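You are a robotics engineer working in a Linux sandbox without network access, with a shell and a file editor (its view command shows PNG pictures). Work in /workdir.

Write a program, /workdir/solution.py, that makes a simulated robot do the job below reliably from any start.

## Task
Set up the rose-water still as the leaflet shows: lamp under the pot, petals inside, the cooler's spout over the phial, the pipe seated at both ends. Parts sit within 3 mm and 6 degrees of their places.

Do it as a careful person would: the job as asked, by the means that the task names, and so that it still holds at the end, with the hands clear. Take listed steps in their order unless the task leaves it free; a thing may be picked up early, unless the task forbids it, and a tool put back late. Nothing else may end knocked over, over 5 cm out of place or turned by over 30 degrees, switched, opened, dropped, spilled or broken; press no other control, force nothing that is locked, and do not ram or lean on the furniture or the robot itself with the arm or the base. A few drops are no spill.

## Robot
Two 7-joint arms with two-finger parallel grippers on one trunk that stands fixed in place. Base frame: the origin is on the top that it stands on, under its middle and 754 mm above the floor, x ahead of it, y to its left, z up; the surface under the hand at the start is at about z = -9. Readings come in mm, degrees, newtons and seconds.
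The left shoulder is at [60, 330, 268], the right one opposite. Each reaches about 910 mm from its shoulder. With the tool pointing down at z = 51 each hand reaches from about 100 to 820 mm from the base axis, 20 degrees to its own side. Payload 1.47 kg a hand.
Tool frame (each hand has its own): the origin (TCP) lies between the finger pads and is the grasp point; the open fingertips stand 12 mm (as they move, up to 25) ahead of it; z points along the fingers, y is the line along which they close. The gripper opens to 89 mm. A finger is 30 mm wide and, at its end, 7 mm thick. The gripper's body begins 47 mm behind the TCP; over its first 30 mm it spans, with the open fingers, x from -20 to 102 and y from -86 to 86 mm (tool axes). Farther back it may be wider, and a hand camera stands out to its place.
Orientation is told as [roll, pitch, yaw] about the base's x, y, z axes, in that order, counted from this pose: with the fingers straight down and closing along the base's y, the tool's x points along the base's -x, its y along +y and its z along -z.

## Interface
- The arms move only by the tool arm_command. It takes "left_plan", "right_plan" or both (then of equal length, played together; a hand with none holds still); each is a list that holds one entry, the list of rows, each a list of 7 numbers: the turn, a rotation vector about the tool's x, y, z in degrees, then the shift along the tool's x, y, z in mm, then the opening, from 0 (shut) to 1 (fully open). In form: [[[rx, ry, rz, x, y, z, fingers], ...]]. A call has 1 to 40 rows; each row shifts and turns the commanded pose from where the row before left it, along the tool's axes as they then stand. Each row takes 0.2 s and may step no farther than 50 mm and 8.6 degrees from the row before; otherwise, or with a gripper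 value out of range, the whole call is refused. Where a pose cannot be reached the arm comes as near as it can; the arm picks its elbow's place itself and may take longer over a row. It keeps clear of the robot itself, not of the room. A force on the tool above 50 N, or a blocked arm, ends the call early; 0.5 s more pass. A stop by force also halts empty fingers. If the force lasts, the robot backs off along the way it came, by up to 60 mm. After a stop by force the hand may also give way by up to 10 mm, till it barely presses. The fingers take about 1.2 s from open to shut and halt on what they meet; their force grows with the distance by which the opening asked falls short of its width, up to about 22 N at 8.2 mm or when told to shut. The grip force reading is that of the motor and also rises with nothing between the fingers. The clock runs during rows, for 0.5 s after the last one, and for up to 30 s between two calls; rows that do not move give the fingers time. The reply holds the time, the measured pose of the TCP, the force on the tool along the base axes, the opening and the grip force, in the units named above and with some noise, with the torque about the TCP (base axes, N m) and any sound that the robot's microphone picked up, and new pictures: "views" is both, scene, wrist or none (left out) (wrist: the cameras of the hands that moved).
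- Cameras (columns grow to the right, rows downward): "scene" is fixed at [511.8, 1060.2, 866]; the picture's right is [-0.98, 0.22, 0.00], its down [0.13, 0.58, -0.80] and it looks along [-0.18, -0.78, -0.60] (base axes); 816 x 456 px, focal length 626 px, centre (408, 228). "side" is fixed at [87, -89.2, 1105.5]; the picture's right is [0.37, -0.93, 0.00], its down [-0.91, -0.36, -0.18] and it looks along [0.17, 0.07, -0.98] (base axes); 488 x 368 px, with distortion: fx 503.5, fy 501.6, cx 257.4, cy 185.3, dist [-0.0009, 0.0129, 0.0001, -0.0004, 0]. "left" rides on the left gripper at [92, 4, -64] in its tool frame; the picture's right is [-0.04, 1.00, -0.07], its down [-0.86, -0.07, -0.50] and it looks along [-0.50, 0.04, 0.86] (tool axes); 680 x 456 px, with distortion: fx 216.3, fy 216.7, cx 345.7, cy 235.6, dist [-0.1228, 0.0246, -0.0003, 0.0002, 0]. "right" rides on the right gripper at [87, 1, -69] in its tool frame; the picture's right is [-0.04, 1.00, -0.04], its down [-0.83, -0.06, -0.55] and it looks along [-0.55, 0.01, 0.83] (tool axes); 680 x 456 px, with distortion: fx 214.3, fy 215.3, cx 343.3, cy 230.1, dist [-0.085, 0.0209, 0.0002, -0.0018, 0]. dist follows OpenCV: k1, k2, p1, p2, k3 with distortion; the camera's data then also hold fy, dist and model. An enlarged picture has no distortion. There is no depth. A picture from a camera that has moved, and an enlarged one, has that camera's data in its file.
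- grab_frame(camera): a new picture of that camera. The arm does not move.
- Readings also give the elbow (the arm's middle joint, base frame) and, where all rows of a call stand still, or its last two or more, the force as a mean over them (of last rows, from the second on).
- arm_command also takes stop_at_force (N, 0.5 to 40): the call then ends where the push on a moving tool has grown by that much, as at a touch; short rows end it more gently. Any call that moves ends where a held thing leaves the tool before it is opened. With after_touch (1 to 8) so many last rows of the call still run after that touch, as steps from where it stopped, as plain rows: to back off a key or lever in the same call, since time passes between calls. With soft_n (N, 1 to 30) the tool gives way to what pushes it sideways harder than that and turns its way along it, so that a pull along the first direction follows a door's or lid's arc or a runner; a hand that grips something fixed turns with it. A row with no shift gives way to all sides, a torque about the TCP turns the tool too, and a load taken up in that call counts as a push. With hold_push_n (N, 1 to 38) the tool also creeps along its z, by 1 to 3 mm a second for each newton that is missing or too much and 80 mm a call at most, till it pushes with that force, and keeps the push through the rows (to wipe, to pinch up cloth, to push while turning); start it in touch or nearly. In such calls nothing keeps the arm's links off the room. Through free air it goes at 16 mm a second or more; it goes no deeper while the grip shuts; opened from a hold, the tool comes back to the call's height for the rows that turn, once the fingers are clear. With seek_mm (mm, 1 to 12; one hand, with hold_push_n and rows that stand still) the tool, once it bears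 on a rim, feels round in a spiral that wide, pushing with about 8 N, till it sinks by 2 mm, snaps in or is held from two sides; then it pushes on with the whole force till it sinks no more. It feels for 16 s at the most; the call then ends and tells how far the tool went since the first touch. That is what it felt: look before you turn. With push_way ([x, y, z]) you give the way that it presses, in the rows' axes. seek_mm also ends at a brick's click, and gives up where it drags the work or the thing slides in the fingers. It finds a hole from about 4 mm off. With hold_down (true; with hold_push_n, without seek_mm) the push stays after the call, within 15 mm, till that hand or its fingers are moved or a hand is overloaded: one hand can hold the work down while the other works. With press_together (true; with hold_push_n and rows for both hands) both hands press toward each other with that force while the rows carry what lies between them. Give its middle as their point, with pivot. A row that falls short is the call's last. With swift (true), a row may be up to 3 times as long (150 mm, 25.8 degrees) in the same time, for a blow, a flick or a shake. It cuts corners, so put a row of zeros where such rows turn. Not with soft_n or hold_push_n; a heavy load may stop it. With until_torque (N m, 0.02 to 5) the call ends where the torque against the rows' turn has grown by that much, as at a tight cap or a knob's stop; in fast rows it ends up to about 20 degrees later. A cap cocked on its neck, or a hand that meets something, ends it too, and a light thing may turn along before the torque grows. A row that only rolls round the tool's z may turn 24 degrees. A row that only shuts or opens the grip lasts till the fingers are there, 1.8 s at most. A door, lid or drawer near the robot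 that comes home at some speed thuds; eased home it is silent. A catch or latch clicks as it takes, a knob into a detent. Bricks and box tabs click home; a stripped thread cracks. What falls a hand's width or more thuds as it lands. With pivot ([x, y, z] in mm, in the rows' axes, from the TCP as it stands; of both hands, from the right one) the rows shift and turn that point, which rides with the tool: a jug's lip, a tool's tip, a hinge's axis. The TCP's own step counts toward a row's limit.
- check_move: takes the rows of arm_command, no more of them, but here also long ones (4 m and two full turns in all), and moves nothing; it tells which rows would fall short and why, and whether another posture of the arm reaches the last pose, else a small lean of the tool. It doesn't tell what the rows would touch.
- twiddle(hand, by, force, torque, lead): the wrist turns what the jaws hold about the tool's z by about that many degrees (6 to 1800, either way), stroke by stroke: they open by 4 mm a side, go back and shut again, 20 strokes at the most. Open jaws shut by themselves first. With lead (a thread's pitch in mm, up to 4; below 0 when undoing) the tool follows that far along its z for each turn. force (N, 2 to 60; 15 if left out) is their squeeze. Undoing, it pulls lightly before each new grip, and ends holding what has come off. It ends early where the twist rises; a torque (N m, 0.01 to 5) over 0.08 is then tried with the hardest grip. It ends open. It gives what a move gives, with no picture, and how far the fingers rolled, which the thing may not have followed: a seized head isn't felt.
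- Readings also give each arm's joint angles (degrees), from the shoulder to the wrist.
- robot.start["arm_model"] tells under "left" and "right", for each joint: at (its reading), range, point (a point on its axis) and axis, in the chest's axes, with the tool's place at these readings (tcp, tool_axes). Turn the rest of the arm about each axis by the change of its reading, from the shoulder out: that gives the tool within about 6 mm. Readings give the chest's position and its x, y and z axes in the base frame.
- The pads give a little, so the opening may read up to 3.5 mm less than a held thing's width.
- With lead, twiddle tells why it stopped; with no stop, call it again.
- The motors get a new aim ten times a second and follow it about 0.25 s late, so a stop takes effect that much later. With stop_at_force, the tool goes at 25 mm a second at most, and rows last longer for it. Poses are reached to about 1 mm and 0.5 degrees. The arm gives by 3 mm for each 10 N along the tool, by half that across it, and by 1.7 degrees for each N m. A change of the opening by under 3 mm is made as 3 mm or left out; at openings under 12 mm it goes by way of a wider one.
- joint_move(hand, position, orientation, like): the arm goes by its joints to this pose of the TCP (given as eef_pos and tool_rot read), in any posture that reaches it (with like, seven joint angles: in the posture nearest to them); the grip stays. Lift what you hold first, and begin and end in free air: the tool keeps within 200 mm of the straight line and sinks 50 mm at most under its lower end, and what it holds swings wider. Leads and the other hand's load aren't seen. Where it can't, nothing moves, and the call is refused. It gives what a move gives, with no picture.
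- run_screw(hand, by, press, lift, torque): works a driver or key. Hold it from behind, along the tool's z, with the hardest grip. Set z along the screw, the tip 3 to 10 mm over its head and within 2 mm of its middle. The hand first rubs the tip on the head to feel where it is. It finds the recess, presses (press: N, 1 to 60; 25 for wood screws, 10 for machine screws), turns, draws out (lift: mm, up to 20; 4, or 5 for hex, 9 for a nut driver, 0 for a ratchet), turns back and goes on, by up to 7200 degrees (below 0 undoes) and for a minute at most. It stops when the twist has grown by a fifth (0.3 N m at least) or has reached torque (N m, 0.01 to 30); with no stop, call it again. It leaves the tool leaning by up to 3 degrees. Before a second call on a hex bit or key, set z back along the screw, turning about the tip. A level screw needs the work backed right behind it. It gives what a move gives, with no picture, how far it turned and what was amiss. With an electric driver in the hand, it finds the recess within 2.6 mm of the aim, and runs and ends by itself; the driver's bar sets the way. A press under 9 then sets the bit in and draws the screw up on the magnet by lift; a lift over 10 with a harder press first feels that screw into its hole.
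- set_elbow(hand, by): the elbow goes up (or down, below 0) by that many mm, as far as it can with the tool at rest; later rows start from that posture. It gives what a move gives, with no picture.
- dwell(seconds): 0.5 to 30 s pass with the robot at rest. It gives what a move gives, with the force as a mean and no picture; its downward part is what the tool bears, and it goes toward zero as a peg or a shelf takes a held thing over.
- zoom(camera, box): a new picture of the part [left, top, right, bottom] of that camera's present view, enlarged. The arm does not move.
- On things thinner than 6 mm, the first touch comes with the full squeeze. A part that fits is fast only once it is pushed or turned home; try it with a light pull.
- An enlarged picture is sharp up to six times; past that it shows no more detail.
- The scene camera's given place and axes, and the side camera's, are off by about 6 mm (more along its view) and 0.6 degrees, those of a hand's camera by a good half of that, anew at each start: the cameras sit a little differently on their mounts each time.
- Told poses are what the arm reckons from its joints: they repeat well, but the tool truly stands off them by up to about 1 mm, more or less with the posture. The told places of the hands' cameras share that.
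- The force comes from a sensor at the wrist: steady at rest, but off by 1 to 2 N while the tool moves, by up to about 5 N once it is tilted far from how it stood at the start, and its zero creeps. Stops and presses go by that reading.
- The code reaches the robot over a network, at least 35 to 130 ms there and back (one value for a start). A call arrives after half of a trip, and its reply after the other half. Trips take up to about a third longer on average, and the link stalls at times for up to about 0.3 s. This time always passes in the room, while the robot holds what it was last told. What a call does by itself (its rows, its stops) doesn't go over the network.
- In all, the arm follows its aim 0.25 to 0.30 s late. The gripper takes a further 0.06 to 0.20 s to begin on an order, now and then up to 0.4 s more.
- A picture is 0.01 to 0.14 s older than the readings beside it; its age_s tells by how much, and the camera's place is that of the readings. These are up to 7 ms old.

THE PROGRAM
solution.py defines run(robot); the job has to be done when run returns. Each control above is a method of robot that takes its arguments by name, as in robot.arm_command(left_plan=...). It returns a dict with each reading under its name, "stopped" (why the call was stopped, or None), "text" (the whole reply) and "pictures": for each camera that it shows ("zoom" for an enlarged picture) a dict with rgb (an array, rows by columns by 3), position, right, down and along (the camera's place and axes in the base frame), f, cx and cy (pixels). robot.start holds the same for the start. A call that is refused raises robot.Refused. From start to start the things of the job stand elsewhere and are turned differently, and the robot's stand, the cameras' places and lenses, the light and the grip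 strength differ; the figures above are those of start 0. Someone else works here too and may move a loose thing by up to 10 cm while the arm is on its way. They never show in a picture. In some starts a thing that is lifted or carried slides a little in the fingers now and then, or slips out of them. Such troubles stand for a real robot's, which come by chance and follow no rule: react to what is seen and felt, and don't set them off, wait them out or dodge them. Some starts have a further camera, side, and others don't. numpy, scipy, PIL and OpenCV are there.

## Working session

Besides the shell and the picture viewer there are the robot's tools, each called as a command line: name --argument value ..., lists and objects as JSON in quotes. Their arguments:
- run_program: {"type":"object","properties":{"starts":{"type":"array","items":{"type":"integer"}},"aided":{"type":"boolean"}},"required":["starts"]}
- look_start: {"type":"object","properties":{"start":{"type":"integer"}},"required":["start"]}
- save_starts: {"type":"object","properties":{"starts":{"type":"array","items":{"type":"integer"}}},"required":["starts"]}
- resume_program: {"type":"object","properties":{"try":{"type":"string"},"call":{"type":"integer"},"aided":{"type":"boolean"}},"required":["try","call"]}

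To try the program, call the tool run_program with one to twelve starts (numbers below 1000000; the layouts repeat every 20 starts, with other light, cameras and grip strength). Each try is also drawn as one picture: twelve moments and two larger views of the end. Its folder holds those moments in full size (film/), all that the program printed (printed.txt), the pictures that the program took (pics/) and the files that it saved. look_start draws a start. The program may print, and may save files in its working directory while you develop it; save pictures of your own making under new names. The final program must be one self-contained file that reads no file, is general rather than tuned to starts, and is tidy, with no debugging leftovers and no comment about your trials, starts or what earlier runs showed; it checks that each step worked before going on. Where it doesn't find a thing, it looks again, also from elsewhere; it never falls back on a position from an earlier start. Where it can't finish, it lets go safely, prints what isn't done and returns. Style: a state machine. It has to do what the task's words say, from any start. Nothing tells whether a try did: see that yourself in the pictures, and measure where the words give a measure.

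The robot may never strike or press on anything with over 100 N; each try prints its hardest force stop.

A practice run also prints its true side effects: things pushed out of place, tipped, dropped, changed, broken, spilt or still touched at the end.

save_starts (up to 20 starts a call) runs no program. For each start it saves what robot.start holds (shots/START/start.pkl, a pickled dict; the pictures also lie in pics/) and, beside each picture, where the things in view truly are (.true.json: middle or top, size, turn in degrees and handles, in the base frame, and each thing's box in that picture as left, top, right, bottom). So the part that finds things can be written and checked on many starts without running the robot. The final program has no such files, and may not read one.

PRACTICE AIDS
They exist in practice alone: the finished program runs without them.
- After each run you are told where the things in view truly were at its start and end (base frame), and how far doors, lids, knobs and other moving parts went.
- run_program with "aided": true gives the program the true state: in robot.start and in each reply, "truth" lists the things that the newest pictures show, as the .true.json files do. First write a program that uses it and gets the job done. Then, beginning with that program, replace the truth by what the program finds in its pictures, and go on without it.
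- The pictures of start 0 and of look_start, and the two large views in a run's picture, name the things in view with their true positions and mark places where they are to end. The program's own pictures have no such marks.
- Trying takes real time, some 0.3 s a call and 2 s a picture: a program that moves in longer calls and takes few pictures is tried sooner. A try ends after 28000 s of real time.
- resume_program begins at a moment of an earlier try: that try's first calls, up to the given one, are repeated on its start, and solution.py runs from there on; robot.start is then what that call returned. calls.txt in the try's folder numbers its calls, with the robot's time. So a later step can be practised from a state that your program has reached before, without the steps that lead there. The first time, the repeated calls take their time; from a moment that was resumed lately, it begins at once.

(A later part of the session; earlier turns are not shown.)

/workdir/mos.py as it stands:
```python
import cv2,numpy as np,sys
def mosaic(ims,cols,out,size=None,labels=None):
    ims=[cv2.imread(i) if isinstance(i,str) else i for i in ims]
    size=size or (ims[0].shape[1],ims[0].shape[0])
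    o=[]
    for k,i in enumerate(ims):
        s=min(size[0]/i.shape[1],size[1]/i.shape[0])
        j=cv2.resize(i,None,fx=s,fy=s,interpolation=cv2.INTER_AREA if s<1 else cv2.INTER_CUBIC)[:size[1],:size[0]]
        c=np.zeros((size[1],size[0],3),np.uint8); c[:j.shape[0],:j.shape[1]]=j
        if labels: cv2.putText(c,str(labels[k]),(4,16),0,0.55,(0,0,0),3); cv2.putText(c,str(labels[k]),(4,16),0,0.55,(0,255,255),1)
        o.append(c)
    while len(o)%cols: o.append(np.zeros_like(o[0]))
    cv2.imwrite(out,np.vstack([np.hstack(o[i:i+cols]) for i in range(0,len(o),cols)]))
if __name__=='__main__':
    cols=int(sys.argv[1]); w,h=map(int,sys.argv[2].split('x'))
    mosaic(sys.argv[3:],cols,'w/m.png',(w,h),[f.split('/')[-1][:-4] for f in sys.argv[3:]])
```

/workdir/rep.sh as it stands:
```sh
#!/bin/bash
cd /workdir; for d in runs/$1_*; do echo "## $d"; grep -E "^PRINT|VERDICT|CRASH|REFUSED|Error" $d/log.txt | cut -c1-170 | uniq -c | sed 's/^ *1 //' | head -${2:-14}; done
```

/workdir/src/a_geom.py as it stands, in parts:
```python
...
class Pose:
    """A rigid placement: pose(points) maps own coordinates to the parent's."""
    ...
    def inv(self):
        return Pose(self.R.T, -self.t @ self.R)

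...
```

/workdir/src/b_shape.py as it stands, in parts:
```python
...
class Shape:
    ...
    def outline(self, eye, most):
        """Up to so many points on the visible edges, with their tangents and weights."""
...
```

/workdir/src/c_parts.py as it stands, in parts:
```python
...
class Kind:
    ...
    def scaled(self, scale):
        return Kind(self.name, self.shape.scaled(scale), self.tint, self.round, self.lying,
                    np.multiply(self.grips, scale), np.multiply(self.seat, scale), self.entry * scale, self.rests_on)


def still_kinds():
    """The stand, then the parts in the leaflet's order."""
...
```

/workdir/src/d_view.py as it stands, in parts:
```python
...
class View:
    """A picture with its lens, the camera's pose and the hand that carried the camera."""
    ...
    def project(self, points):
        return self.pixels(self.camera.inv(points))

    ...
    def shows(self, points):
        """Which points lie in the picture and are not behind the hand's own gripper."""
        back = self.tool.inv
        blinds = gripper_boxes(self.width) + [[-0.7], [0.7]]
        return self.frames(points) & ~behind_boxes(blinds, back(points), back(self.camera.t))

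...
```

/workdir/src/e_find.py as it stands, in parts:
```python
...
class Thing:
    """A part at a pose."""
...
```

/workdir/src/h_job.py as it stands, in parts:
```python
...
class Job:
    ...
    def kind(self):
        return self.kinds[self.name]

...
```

run_program --starts '[60,66,69]' --aided true

```text
start 60: the program ran to its end; ended at 913 s after 649 calls; force stops 0; side effects: none; picture: runs/012_start60/film.png
truly, at the start (base frame, mm): still stand middle [229.0, -32.0, 36.0], turned 23.0 degrees; spirit lamp middle [215.0, 384.0, 13.0], turned -113.0 degrees; blue phial middle [186.0, -383.0, 25.0], turned 62.0 degrees; copper still pot middle [430.0, 298.0, 48.0], turned 5.0 degrees; petal basket middle [299.0, 215.0, 30.0], turned -140.0 degrees; onion dome middle [373.0, 179.0, 31.0], turned -57.0 degrees; coil cooler middle [283.0, -237.0, 54.0], turned 145.0 degrees; swan-neck pipe middle [421.0, -333.0, 32.0], turned -91.0 degrees; still leaflet middle [618.0, -35.0, 114.0], turned -89.0 degrees; pipe board middle [336.0, -331.0, 8.0], turned -91.0 degrees; pot board middle [357.0, 254.0, -5.0], turned -93.0 degrees
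truly, at the end (base frame, mm): still stand middle [229.0, -32.0, 36.0], turned 23.0 degrees; spirit lamp middle [155.0, -64.0, 26.0], turned 121.0 degrees; blue phial middle [327.0, 10.0, 39.0], turned 129.0 degrees; copper still pot middle [155.0, -63.0, 97.0], turned -63.0 degrees; petal basket middle [154.0, -63.0, 134.0], turned 167.0 degrees; onion dome middle [155.0, -65.0, 167.0], turned -111.0 degrees; coil cooler middle [288.0, -8.0, 130.0], turned 21.0 degrees; swan-neck pipe middle [213.0, -39.0, 206.0], turned 24.0 degrees

start 66: the program ran to its end; ended at 926 s after 632 calls; force stops 0; side effects: none; picture: runs/012_start66/film.png
truly, at the start (base frame, mm): still stand middle [214.0, 130.0, 42.0], turned 89.0 degrees; spirit lamp middle [213.0, 504.0, 24.0], turned 81.0 degrees; blue phial middle [215.0, -335.0, 15.0], turned 180.0 degrees; copper still pot middle [372.0, 531.0, 55.0], turned 156.0 degrees; petal basket middle [210.0, 386.0, 37.0], turned 96.0 degrees; onion dome middle [303.0, 345.0, 38.0], turned 110.0 degrees; coil cooler middle [284.0, -96.0, 62.0], turned 157.0 degrees; swan-neck pipe middle [406.0, -160.0, 39.0], turned -83.0 degrees; still leaflet middle [588.0, 203.0, 121.0], turned -86.0 degrees; small yellow t-shirt middle [541.0, 519.0, 28.0], its own corners (two of the hem, then the upper outer ends) [[620.0, 529.0, -3.0], [548.0, 516.0, -3.0], [485.0, 614.0, -3.0], [601.0, 446.0, -3.0]], the middle of its top edge [456.0, 535.0, 1.0], 20% lying open; pot board middle [275.0, 436.0, 0.0], turned -79.0 degrees; pipe board middle [319.0, -170.0, 14.0], turned -83.0 degrees
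truly, at the end (base frame, mm): still stand middle [214.0, 130.0, 42.0], turned 89.0 degrees; spirit lamp middle [214.0, 47.0, 33.0], turned -9.0 degrees; blue phial middle [216.0, 240.0, 45.0], turned -145.0 degrees; copper still pot middle [214.0, 47.0, 106.0], turned 65.0 degrees; petal basket middle [214.0, 46.0, 144.0], turned 21.0 degrees; onion dome middle [214.0, 47.0, 178.0], turned 49.0 degrees; coil cooler middle [215.0, 197.0, 140.0], turned 89.0 degrees; swan-neck pipe middle [214.0, 113.0, 219.0], turned 90.0 degrees

start 69: the program ran to its end; ended at 515 s after 503 calls; force stops 0; side effects: none; picture: runs/012_start69/film.png
truly, at the start (base frame, mm): still stand middle [260.0, -180.0, 43.0], turned 6.0 degrees; spirit lamp middle [172.0, 136.0, 25.0], turned -112.0 degrees; blue phial middle [264.0, -567.0, 29.0], turned -68.0 degrees; copper still pot middle [281.0, 273.0, 56.0], turned -70.0 degrees; petal basket middle [229.0, 73.0, 38.0], turned -9.0 degrees; onion dome middle [317.0, 143.0, 39.0], turned 95.0 degrees; coil cooler middle [326.0, -377.0, 61.0], turned -107.0 degrees; swan-neck pipe middle [441.0, -422.0, 39.0], turned -87.0 degrees; still leaflet middle [592.0, -91.0, 130.0], turned -85.0 degrees; pipe board middle [355.0, -426.0, 15.0], turned -87.0 degrees; pot board middle [272.0, 180.0, 2.0], turned -78.0 degrees; small yellow t-shirt middle [535.0, 277.0, 30.0], its own corners (two of the hem, then the upper outer ends) [[613.0, 290.0, -1.0], [543.0, 274.0, -1.0], [475.0, 369.0, -1.0], [598.0, 207.0, -1.0]], the middle of its top edge [450.0, 290.0, 3.0], 20% lying open
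truly, at the end (base frame, mm): still stand middle [260.0, -180.0, 43.0], turned 6.0 degrees; spirit lamp middle [180.0, -187.0, 34.0], turned 104.0 degrees; blue phial middle [366.0, -170.0, 46.0], turned -1.0 degrees; copper still pot middle [179.0, -188.0, 105.0], turned -65.0 degrees; petal basket middle [178.0, -188.0, 142.0], turned 56.0 degrees; onion dome middle [178.0, -187.0, 175.0], turned 116.0 degrees; coil cooler middle [324.0, -174.0, 137.0], turned 5.0 degrees; swan-neck pipe middle [242.0, -181.0, 214.0], turned 5.0 degrees
```

```bash
cd /workdir && ./rep.sh 012
```

```text
## runs/012_start60
      2   REFUSED joint_move it found no way there; nothing moved
      2 PRINT pipe: it ended 7 mm above its seat
      3 PRINT pipe: it ended 5 mm above its seat
PRINT pipe: it ended 4 mm above its seat
PRINT pipe: it ended 3 mm above its seat
PRINT pipe: it does not seem to sit in its place
PRINT basket: it is no longer where it was
      7 PRINT basket: cannot find: basket
PRINT Not done, not in place: basket, pipe.
VERDICT lamp:0.7/0 phial:1.1/0 pot:0.3/1 basket:0.9/1 dome:1.8/1 cooler:1.4/2 pipe:1.0/1 OK t=913.3
## runs/012_start66
PRINT lamp: no longer where last seen: lamp
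PRINT phial: no longer where last seen: dome
PRINT lamp: it is no longer where it was
      6 PRINT lamp: cannot find: lamp
PRINT Not done, not in place: lamp, phial, pot, basket, cooler.
VERDICT lamp:1.4/0 phial:1.5/0 pot:1.1/0 basket:1.5/0 dome:1.3/0 cooler:1.2/1 pipe:1.2/0 OK t=925.5
## runs/012_start69
  REFUSED joint_move it found no way there; nothing moved
PRINT phial: no longer where last seen: phial
      3   REFUSED joint_move it found no way there; nothing moved
PRINT The still is set up.
VERDICT lamp:1.2/0 phial:0.6/0 pot:1.0/1 basket:1.8/1 dome:2.0/1 cooler:0.9/0 pipe:1.6/0 OK t=514.7
```

```bash
cd /workdir && grep -n -A32 "== CARRY pipe" runs/012_start60/log.txt | head -34 | cut -c1-190; echo ...; grep -A16 "== CHECK pipe" runs/012_start60/log.txt | grep -v swing | cut -c1-190
```

```text
337:== CARRY pipe t=433.6 real=507
338-  follow r 19 -> [196.4   5.3 263.9] err [-0.91  0.02  0.1 ] 0.3d w 8.4 F [-0.1  0.3 -0.7] 
339-  follow r 4 -> [232.4 -77.8 239.9] err [ 0.69  0.09 -0.48] 0.1d w 8.4 F [ 0.   0.4 -0.8] 
340-  follow r 3 -> [214.  -36.2 277.3] err [-0.51  0.1  -0.08] 0.1d w 8.4 F [-0.2  0.3 -0.7] 
341-  fit#116 dome 3 q 0.68 dx [-0.44 -1.04  0.41  0.54 -0.24  0.01] [ 0.   -0.01  0.01  0.01  0.02 -0.02 -0.01] at [153.89 -62.72 133.29] tilt 0.4 
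342-  fit#117 cooler 3 q 0.85 dx [ 0.26 -0.7   0.1  -0.22  0.15  0.2 ] [ 0.    0.03  0.04 -0.    0.03 -0.08 -0.01] at [272.16 -13.53  72.6 ] tilt 0.2 yaw 22.7
343-== SEAT pipe t=448.6 real=529
344-  fit#118 pipe 1 q 0.77 dx [ 0.01 -0.07  0.24 -0.05 -0.16 -0.33]  at [-1.31  0.18 68.24] tilt 179.8 yaw -0.3
345-  fit#119 pipe 1 q 0.88 dx [ 2.37  0.13 -1.66  0.08  3.89  0.35]  at [ 3.33  0.31 66.26] tilt 175.9 yaw 0.4
346-  follow r 2 -> [215.1 -36.8 262. ] err [0.57 0.15 0.65] 0.2d w 8.4 F [-0.1  0.2 -0.7] 
347-  fit#120 pipe 1 q 0.81 dx [ 0.72 -0.04 -0.19  0.06 -0.16 -0.01]  at [ 3.95  0.23 66.07] tilt 176.1 yaw 0.4
348-  fit#121 pipe 1 q 0.81 dx [ 1.45  0.09 -1.16 -0.13 -0.95 -0.06]  at [ 4.23  0.47 65.12] tilt 176.8 yaw 0.3
349-  follow r 1 -> [213.4 -37.6 257.1] err [-0.36 -0.31 -0.11] 0.2d w 8.4 F [ 0.   0.3 -0.7] 
350-  follow r 1 -> [214.7 -36.5 256.2] err [0.96 0.79 2.99] 0.6d w 8.4 F [-0.8 -0.6  4.4] 
351-  TRUTH coil cooler [289.0, -6.0, 130.0] -> [286.0, -9.0, 132.0] yaw 21.0 tilt 2 size [90.0, 55.0, 112.0]
352-  follow r 1 -> [214.5 -36.9 245.9] err [ 0.83  0.43 12.05] 0.6d w 8.4 F [ 0.4  1.2 -2. ] stopped in row 9 (right hand): the force on the tool changed by as much as was asked; the 
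353-PRINT pipe: it ended 7 mm above its seat
354-== RECOVER pipe t=456.2 real=544
355-  TRUTH coil cooler [286.0, -9.0, 132.0] -> [289.0, -8.0, 130.0] yaw 19.0 tilt 0 size [90.0, 55.0, 112.0]
356-  follow r 1 -> [213.3 -37.7 276.5] err [-1.2 -0.8  0.6] 0.1d w 8.4 F [-0.4  0.5 -0.8] 
357-  fit#122 pipe 1 q 0.71 dx [-0.34 -0.05 -0.28 -0.11  0.17  0.14]  at [ 3.71  0.25 65.78] tilt 175.9 yaw 0.5
358-  fit#123 pipe 1 q 0.84 dx [-2.15  0.   -1.83 -0.07  1.24  0.06]  at [ 2.5   0.28 64.2 ] tilt 174.8 yaw 0.4
359:== CARRY pipe t=458.0 real=548
360-  follow r 3 -> [198.9   5.4 236.7] err [ 0.3   0.28 -0.12] 0.3d w 8.4 F [-0.3  0.4 -0.7] 
361-  follow r 4 -> [233.7 -77.7 237. ] err [-0.07  0.02  0.18] 0.2d w 8.4 F [-0.4  0.5 -0.7] 
362-  follow r 3 -> [216.  -36.5 273.7] err [-0.19 -0.2  -0.09] 0.3d w 8.4 F [-0.3  0.2 -0.9] 
363-  fit#124 dome 3 q 0.72 dx [-1.13 -0.49 -0.1  -0.   -0.31  0.  ] [ 0.   -0.02  0.02  0.01  0.02 -0.   -0.02] at [152.94 -63.21 133.19] tilt 0.7 
364-  fit#125 cooler 3 q 0.86 dx [-0.88 -1.66  0.02  0.   -0.07 -2.88] [ 0.   -0.1   0.09 -0.01  0.    0.06  0.01] at [271.35 -14.44  72.6 ] tilt 0.2 yaw 19.8
365-== SEAT pipe t=465.9 real=562
366-  fit#126 pipe 1 q 0.82 dx [-0.24  0.04 -0.17 -0.12  0.09  0.02]  at [ 2.31  0.38 64.02] tilt 174.7 yaw 0.4
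367-  fit#127 pipe 1 q 0.86 dx [-2.1   0.02  0.37 -0.44  1.43  0.21]  at [ 1.21  0.56 64.51] tilt 173.4 yaw 0.6
368-  follow r 2 -> [218.5 -36.3 259.7] err [ 0.59 -0.21  0.52] 0.3d w 8.4 F [ 0.   0.2 -0.7] 
369-  fit#128 pipe 1 q 0.91 dx [-0.18  0.15  0.01 -0.11 -0.31 -0.12]  at [ 0.86  0.76 64.54] tilt 173.7 yaw 0.4
370-  fit#129 pipe 1 q 0.90 dx [-0.23  0.21  0.04 -0.18 -1.19 -0.18]  at [ 0.31  0.86 64.6 ] tilt 174.5 yaw 0.4
...
== CHECK pipe t=582.1 real=785
  fit#178 pipe 1 q 0.77 dx [ 0.33 -1.01  0.86  1.    0.14 -0.1 ]  at [211.66 -39.39 176.07] tilt 1.3 yaw 23.5
  seated pipe False [-0.26 -0.25  3.13] tilt 1.3 [ 1.31 -0.06 -0.03]
PRINT pipe: it does not seem to sit in its place
== RECOVER pipe t=582.1 real=786
  follow r 2 -> [216.3 -41.7 304.3] err [-0.1  0.1 -0.1] 0.1d w 24.8 F [ 0.   0.4 -0.5] 
  follow r 2 -> [216.6 -41.8 325.6] err [ 0.3  -0.1  -0.31] 0.2d w 24.8 F [ 0.1  0.6 -0.7] 
== INSPECT pipe t=585.1 real=788
  seated lamp True [1.05 0.5  1.  ] tilt 0.3 
  fit#179 phial 2 q 0.80 dx [ 1.3  -0.05 -0.38  0.41 -0.57 -0.  ] [ 0.   -0.42  0.04 -0.07] at [327.07   8.94   7.11] tilt 0.2 
  seated phial True [ 0.73 -1.09  1.63] tilt 0.3 
  fit#180 pot 2 q 0.78 dx [ 0.77 -2.72 -0.3   0.73 -1.23  0.02] [ 0.    0.12 -0.77  0.1 ] at [156.06 -64.03  45.37] tilt 1.3 
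  seated pot True [ 0.07 -1.78 -0.16] tilt 1.4 
  seated basket False [-3.    0.74  0.23] tilt 1.5 
  fit#181 dome 2 q 0.68 dx [ 1.18 -0.55 -0.75 -0.44  0.5   0.02] [ 0.    0.3  -0.55  0.14] at [154.79 -65.38 132.62] tilt 0.4 
```

```bash
cd /workdir && grep -A22 "== INSPECT pipe" runs/012_start66/log.txt | cut -c1-190; grep -B4 "no longer where last" runs/012_start6[69]/log.txt -h | cut -c1-190; grep -h "^==" runs/012_start66/log.txt | awk '{printf "%s %s %s; ", $2,$3,$4}' | cut -c1-1200
```

```text
== INSPECT pipe t=590.4 real=712
  follow r 2 -> [214.5 111.  335. ] err [ 0.1  -0.2  -0.02] 0.0d w 17.2 F [ 0.   0.4 -1.2] 
  swing r [ 74.  32. 335.]  [ 85. -42.   2. 143.   2.  56.  -1.]
  swing r [299.  23. 335.]  [ 54. -15.   2. 117.   0.  72.  -0.]
  seated lamp False [-1.59 -1.78  1.65] tilt 0.2 
  fit#166 phial 2 q 0.80 dx [-1.27 -2.49 -0.1  -0.1   0.34  0.  ] [ 0.   -0.18 -0.16 -0.1 ] at [214.9  236.6   13.71] tilt 0.6 
  seated phial False [-2.24 -1.05  1.92] tilt 0.3 
  fit#167 pot 2 q 0.79 dx [-0.85 -3.44 -0.03  0.14  0.15  0.02] [ 0.   -1.01 -0.36  0.14] at [213.11  45.88  53.81] tilt 0.8 
  seated pot True [-2.29 -0.68  0.23] tilt 1.1 
  seated basket False [-2.78  1.33  0.7 ] tilt 0.2 
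  fit#168 dome 2 q 0.68 dx [-0.94  1.18 -0.08 -0.36  0.31  0.01] [ 0.   -0.43 -0.64  0.12] at [213.26  45.33 143.8 ] tilt 0.3 
  seated dome True [-1.08  0.4   0.54] tilt 0.7 
  fit#169 cooler 2 q 0.84 dx [-0.94 -0.02 -0.38  0.01 -0.04 -0.23] [ 0.   -0.59 -0.32  0.08] at [213.79 177.46  81.17] tilt 0.2 yaw 89.2
  seated cooler True [-1.51 -0.43  0.72] tilt 0.1 [ 0.05 -0.07 -0.33]
  fit#170 pipe 2 q 0.83 dx [-0.72  0.16 -0.59 -0.99  0.85 -0.35] [ 0.   -0.05 -0.23 -0.  ] at [213.93 111.76 183.19] tilt 0.4 yaw 89.9
  seated pipe True [ 0.35 -0.24 -1.11] tilt 0.1 [-0.03  0.14  0.03]
== CHOOSE pipe t=598.0 real=720
== LOCATE lamp t=598.0 real=720
  swing r [105. -99. 335.]  [ 77. -82.   1. 160.   2.  69.  -1.]
  swing r [295.   6. 335.]  [ 53. -13.   2. 113.   0.  81.  -0.]
  fit#171 lamp 2 q 0.00 dx [0. 0. 0. 0. 0. 0.] [0. 0. 0. 0.] at [214.15  45.51  14.29] tilt 0.1 
  search#172 lamp 1 0.00 None 0.1s
  search#173 lamp 1 0.00 None 0.4s
  follow l 2 -> [210.6 500.8 102.6] err [-0.1 -0.1 -0.4] 0.1d w 33.2 F [ 0.  -0.1 -0.3] 
  fit#17 lamp 1 q 0.18 dx [-1.31  1.39 -1.34 -0.56  0.91  0.01]  at [211.17 504.79   1.55] tilt 0.9 
  fit#18 dome 1 q 0.76 dx [-2.13 -4.68  1.82  1.11 -2.16 -0.14]  at [301.61 342.81   1.09] tilt 0.9 
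  fit#19 pipe 1 q 0.59 dx [-0.92 -0.09 -0.79  2.61  1.69  0.84]  at [ 402.3  -156.87   -2.43] tilt 2.7 yaw -82.3
PRINT lamp: no longer where last seen: lamp
--
  fit#46 phial 1 q 0.68 dx [-0.93  1.83 -2.28  0.56  0.02  1.83]  at [ 211.05 -300.54   13.76] tilt 90.2 
  fit#47 dome 1 q 0.38 dx [-2.07  1.36  2.95 -1.73 -2.57  0.15]  at [301.91 347.23   2.24] tilt 2.1 
  fit#48 cooler 1 q 0.82 dx [ 0.14  4.08  2.54 -1.14  0.55  3.96]  at [299.71 -98.88   3.54] tilt 1.2 yaw 155.2
  fit#49 pipe 1 q 0.85 dx [0.96 2.35 4.55 2.   0.73 0.6 ]  at [ 404.75 -154.78    2.89] tilt 1.7 yaw -82.6
PRINT phial: no longer where last seen: dome
--
== GRASP phial t=147.1 real=141
  follow r 2 -> [ 264.1 -566.   116.9] err [0.  0.1 0. ] 0.1d w 53.6 F [ 0.3  0.2 -0.2] 
  fit#35 phial 1 q 0.07 dx [ 1.59 -2.01 -2.23  0.53  0.5   0.  ]  at [ 265.13 -568.55   -5.32] tilt 0.6 
  fit#36 cooler 1 q 0.84 dx [ 0.28  1.77  1.14 -0.02 -0.08  1.46]  at [ 331.86 -359.41    4.15] tilt 0.3 yaw -107.5
PRINT phial: no longer where last seen: phial
PREPARE stand t=0; SURVEY stand t=42.7; CHOOSE stand t=74.2; LOCATE lamp t=74.2; APPROACH lamp t=101.1; GRASP lamp t=107.2; RECOVER lamp t=109.3; INSPECT lamp t=113.2; CHOOSE lamp t=121.1; SURVEY lamp t=121.1; CHOOSE lamp t=137.1; LOCATE lamp t=137.1; APPROACH lamp t=147.9; GRASP lamp t=155.6; CARRY lamp t=165.6; SEAT lamp t=174.9; CHECK lamp t=187.9; CHOOSE lamp t=187.9; LOCATE phial t=187.9; RECOVER phial t=201.3; INSPECT phial t=204.6; CHOOSE phial t=213.1; SURVEY phial t=213.1; CHOOSE phial t=231.2; LOCATE phial t=231.2; APPROACH phial t=242.8; GRASP phial t=252.6; SET_ASIDE phial t=263.8; INSPECT phial t=281.3; CHOOSE phial t=291.9; LOCATE phial t=291.9; APPROACH phial t=299.4; GRASP phial t=305.0; CARRY phial t=316.1; SEAT phial t=326.9; CHECK phial t=340.9; CHOOSE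 phial t=340.9; LOCATE pot t=340.9; APPROACH pot t=353.6; GRASP pot t=358.7; CARRY pot t=369.7; SEAT pot t=378.4; CHECK pot t=390.3; CHOOSE pot t=390.3; LOCATE basket t=390.3; APPROACH basket t=398.8; GRASP basket t=405.4; CARRY basket t=415.4; SEAT basket t=424.2; CHECK basket t=440.4; CHOOSE basket t=440.4; LOCATE dome t=440.4; APPROACH dome t=448.5; GRASP dome t=454.0; CARRY dome t=463.9; SEAT dome t=471.6; CHECK
```

```bash
cd /workdir && cat > sf.py <<'E'
# usage: sf.py run_dir fit_ids... : overlays (green = result, red = start)
from lib import *
def mk(td):
    if td is None: return None
    k=[k for k in KS if k.name==td[0]][0]; return Thing(k.scaled(td[3]/k.shape.skin[:,2].max()),Pose(td[1],td[2]))
def mv(v): return View(v[0],Pose(*v[1]),Pose(*v[2]),v[3])
KS=still_kinds()
def fits(d): return pickle.load(open(glob.glob(f'runs/{d}/fits.pkl')[0],'rb'))
def crop(im,v,t,size=(420,315)):
    p=v.project(t.points); lo,hi=p.min(0),p.max(0); lo=np.maximum(lo,0); hi=np.minimum(hi,v.size); c=(lo+hi)/2
    h=max((hi-lo)[0]/4,(hi-lo)[1]/3,20)*.62*np.array([4,3]); s=size[0]/(2*h[0])
    M=np.array([[s,0,-(c[0]-h[0])*s],[0,s,-(c[1]-h[1])*s]]); return cv2.warpAffine(im,M,size,flags=cv2.INTER_AREA),M
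def tile(v,ts,size=(420,315)):
    im,M=crop((255*(v.rgb[...,::-1]/255.)**.75).astype(np.uint8),v,ts[-1][0],size)
    for t,col in ts:
        P,T,w=t.kind.shape.outline(t.pose.inv(v.camera.t),260); W=t.pose(P)
        for p in v.project(W[v.shows(W)])@M[:,:2].T+M[:,2]: cv2.circle(im,tuple(int(x) for x in p*16),9,col,-1,cv2.LINE_AA,4)
    return im
if __name__=='__main__':
    ims=[];L=[]
    for a in sys.argv[1:]:
        if '_' in a: F=fits(a); continue
        f=F[int(a.split(':')[0])]; t=mk(f[1]) or mk(f[0])
        for j,v in enumerate(f[2]):
            if ':' in a and str(j) not in a.split(':')[1]: continue
            ims.append(tile(mv(v),[(t,(0,255,0))])); L.append(f'{a} {t.kind.name} {f[-1]:.2f}')
    mosaic(ims,min(3,len(ims)),'w/m.png',labels=L)
E
grep -h TRUTH runs/012_start66/log.txt | head -3 | cut -c1-150;grep -h TRUTH runs/012_start69/log.txt | head -3| cut -c1-150; python3 sf.py 012_start60 116 117:0 118 119
```

```text
  TRUTH spirit lamp [213.0, 504.0, 24.0] -> [193.0, 452.0, 24.0] yaw 81.0 tilt 0 size [47.0, 47.0, 38.0]
  TRUTH spirit lamp [193.0, 452.0, 24.0] -> [192.0, 450.0, 24.0] yaw 81.0 tilt 0 size [47.0, 47.0, 38.0]
  TRUTH spirit lamp [192.0, 450.0, 24.0] -> [187.0, 437.0, 24.0] yaw 81.0 tilt 0 size [47.0, 47.0, 38.0]
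  TRUTH spirit lamp [172.0, 136.0, 25.0] -> [180.0, -187.0, 34.0] yaw 104.0 tilt 0 size [46.0, 46.0, 37.0]
  TRUTH blue phial [264.0, -567.0, 29.0] -> [250.0, -638.0, 29.0] yaw -81.0 tilt 0 size [38.0, 38.0, 62.0]
  TRUTH blue phial [250.0, -638.0, 29.0] -> [366.0, -170.0, 46.0] yaw -1.0 tilt 0 size [38.0, 38.0, 62.0]
```

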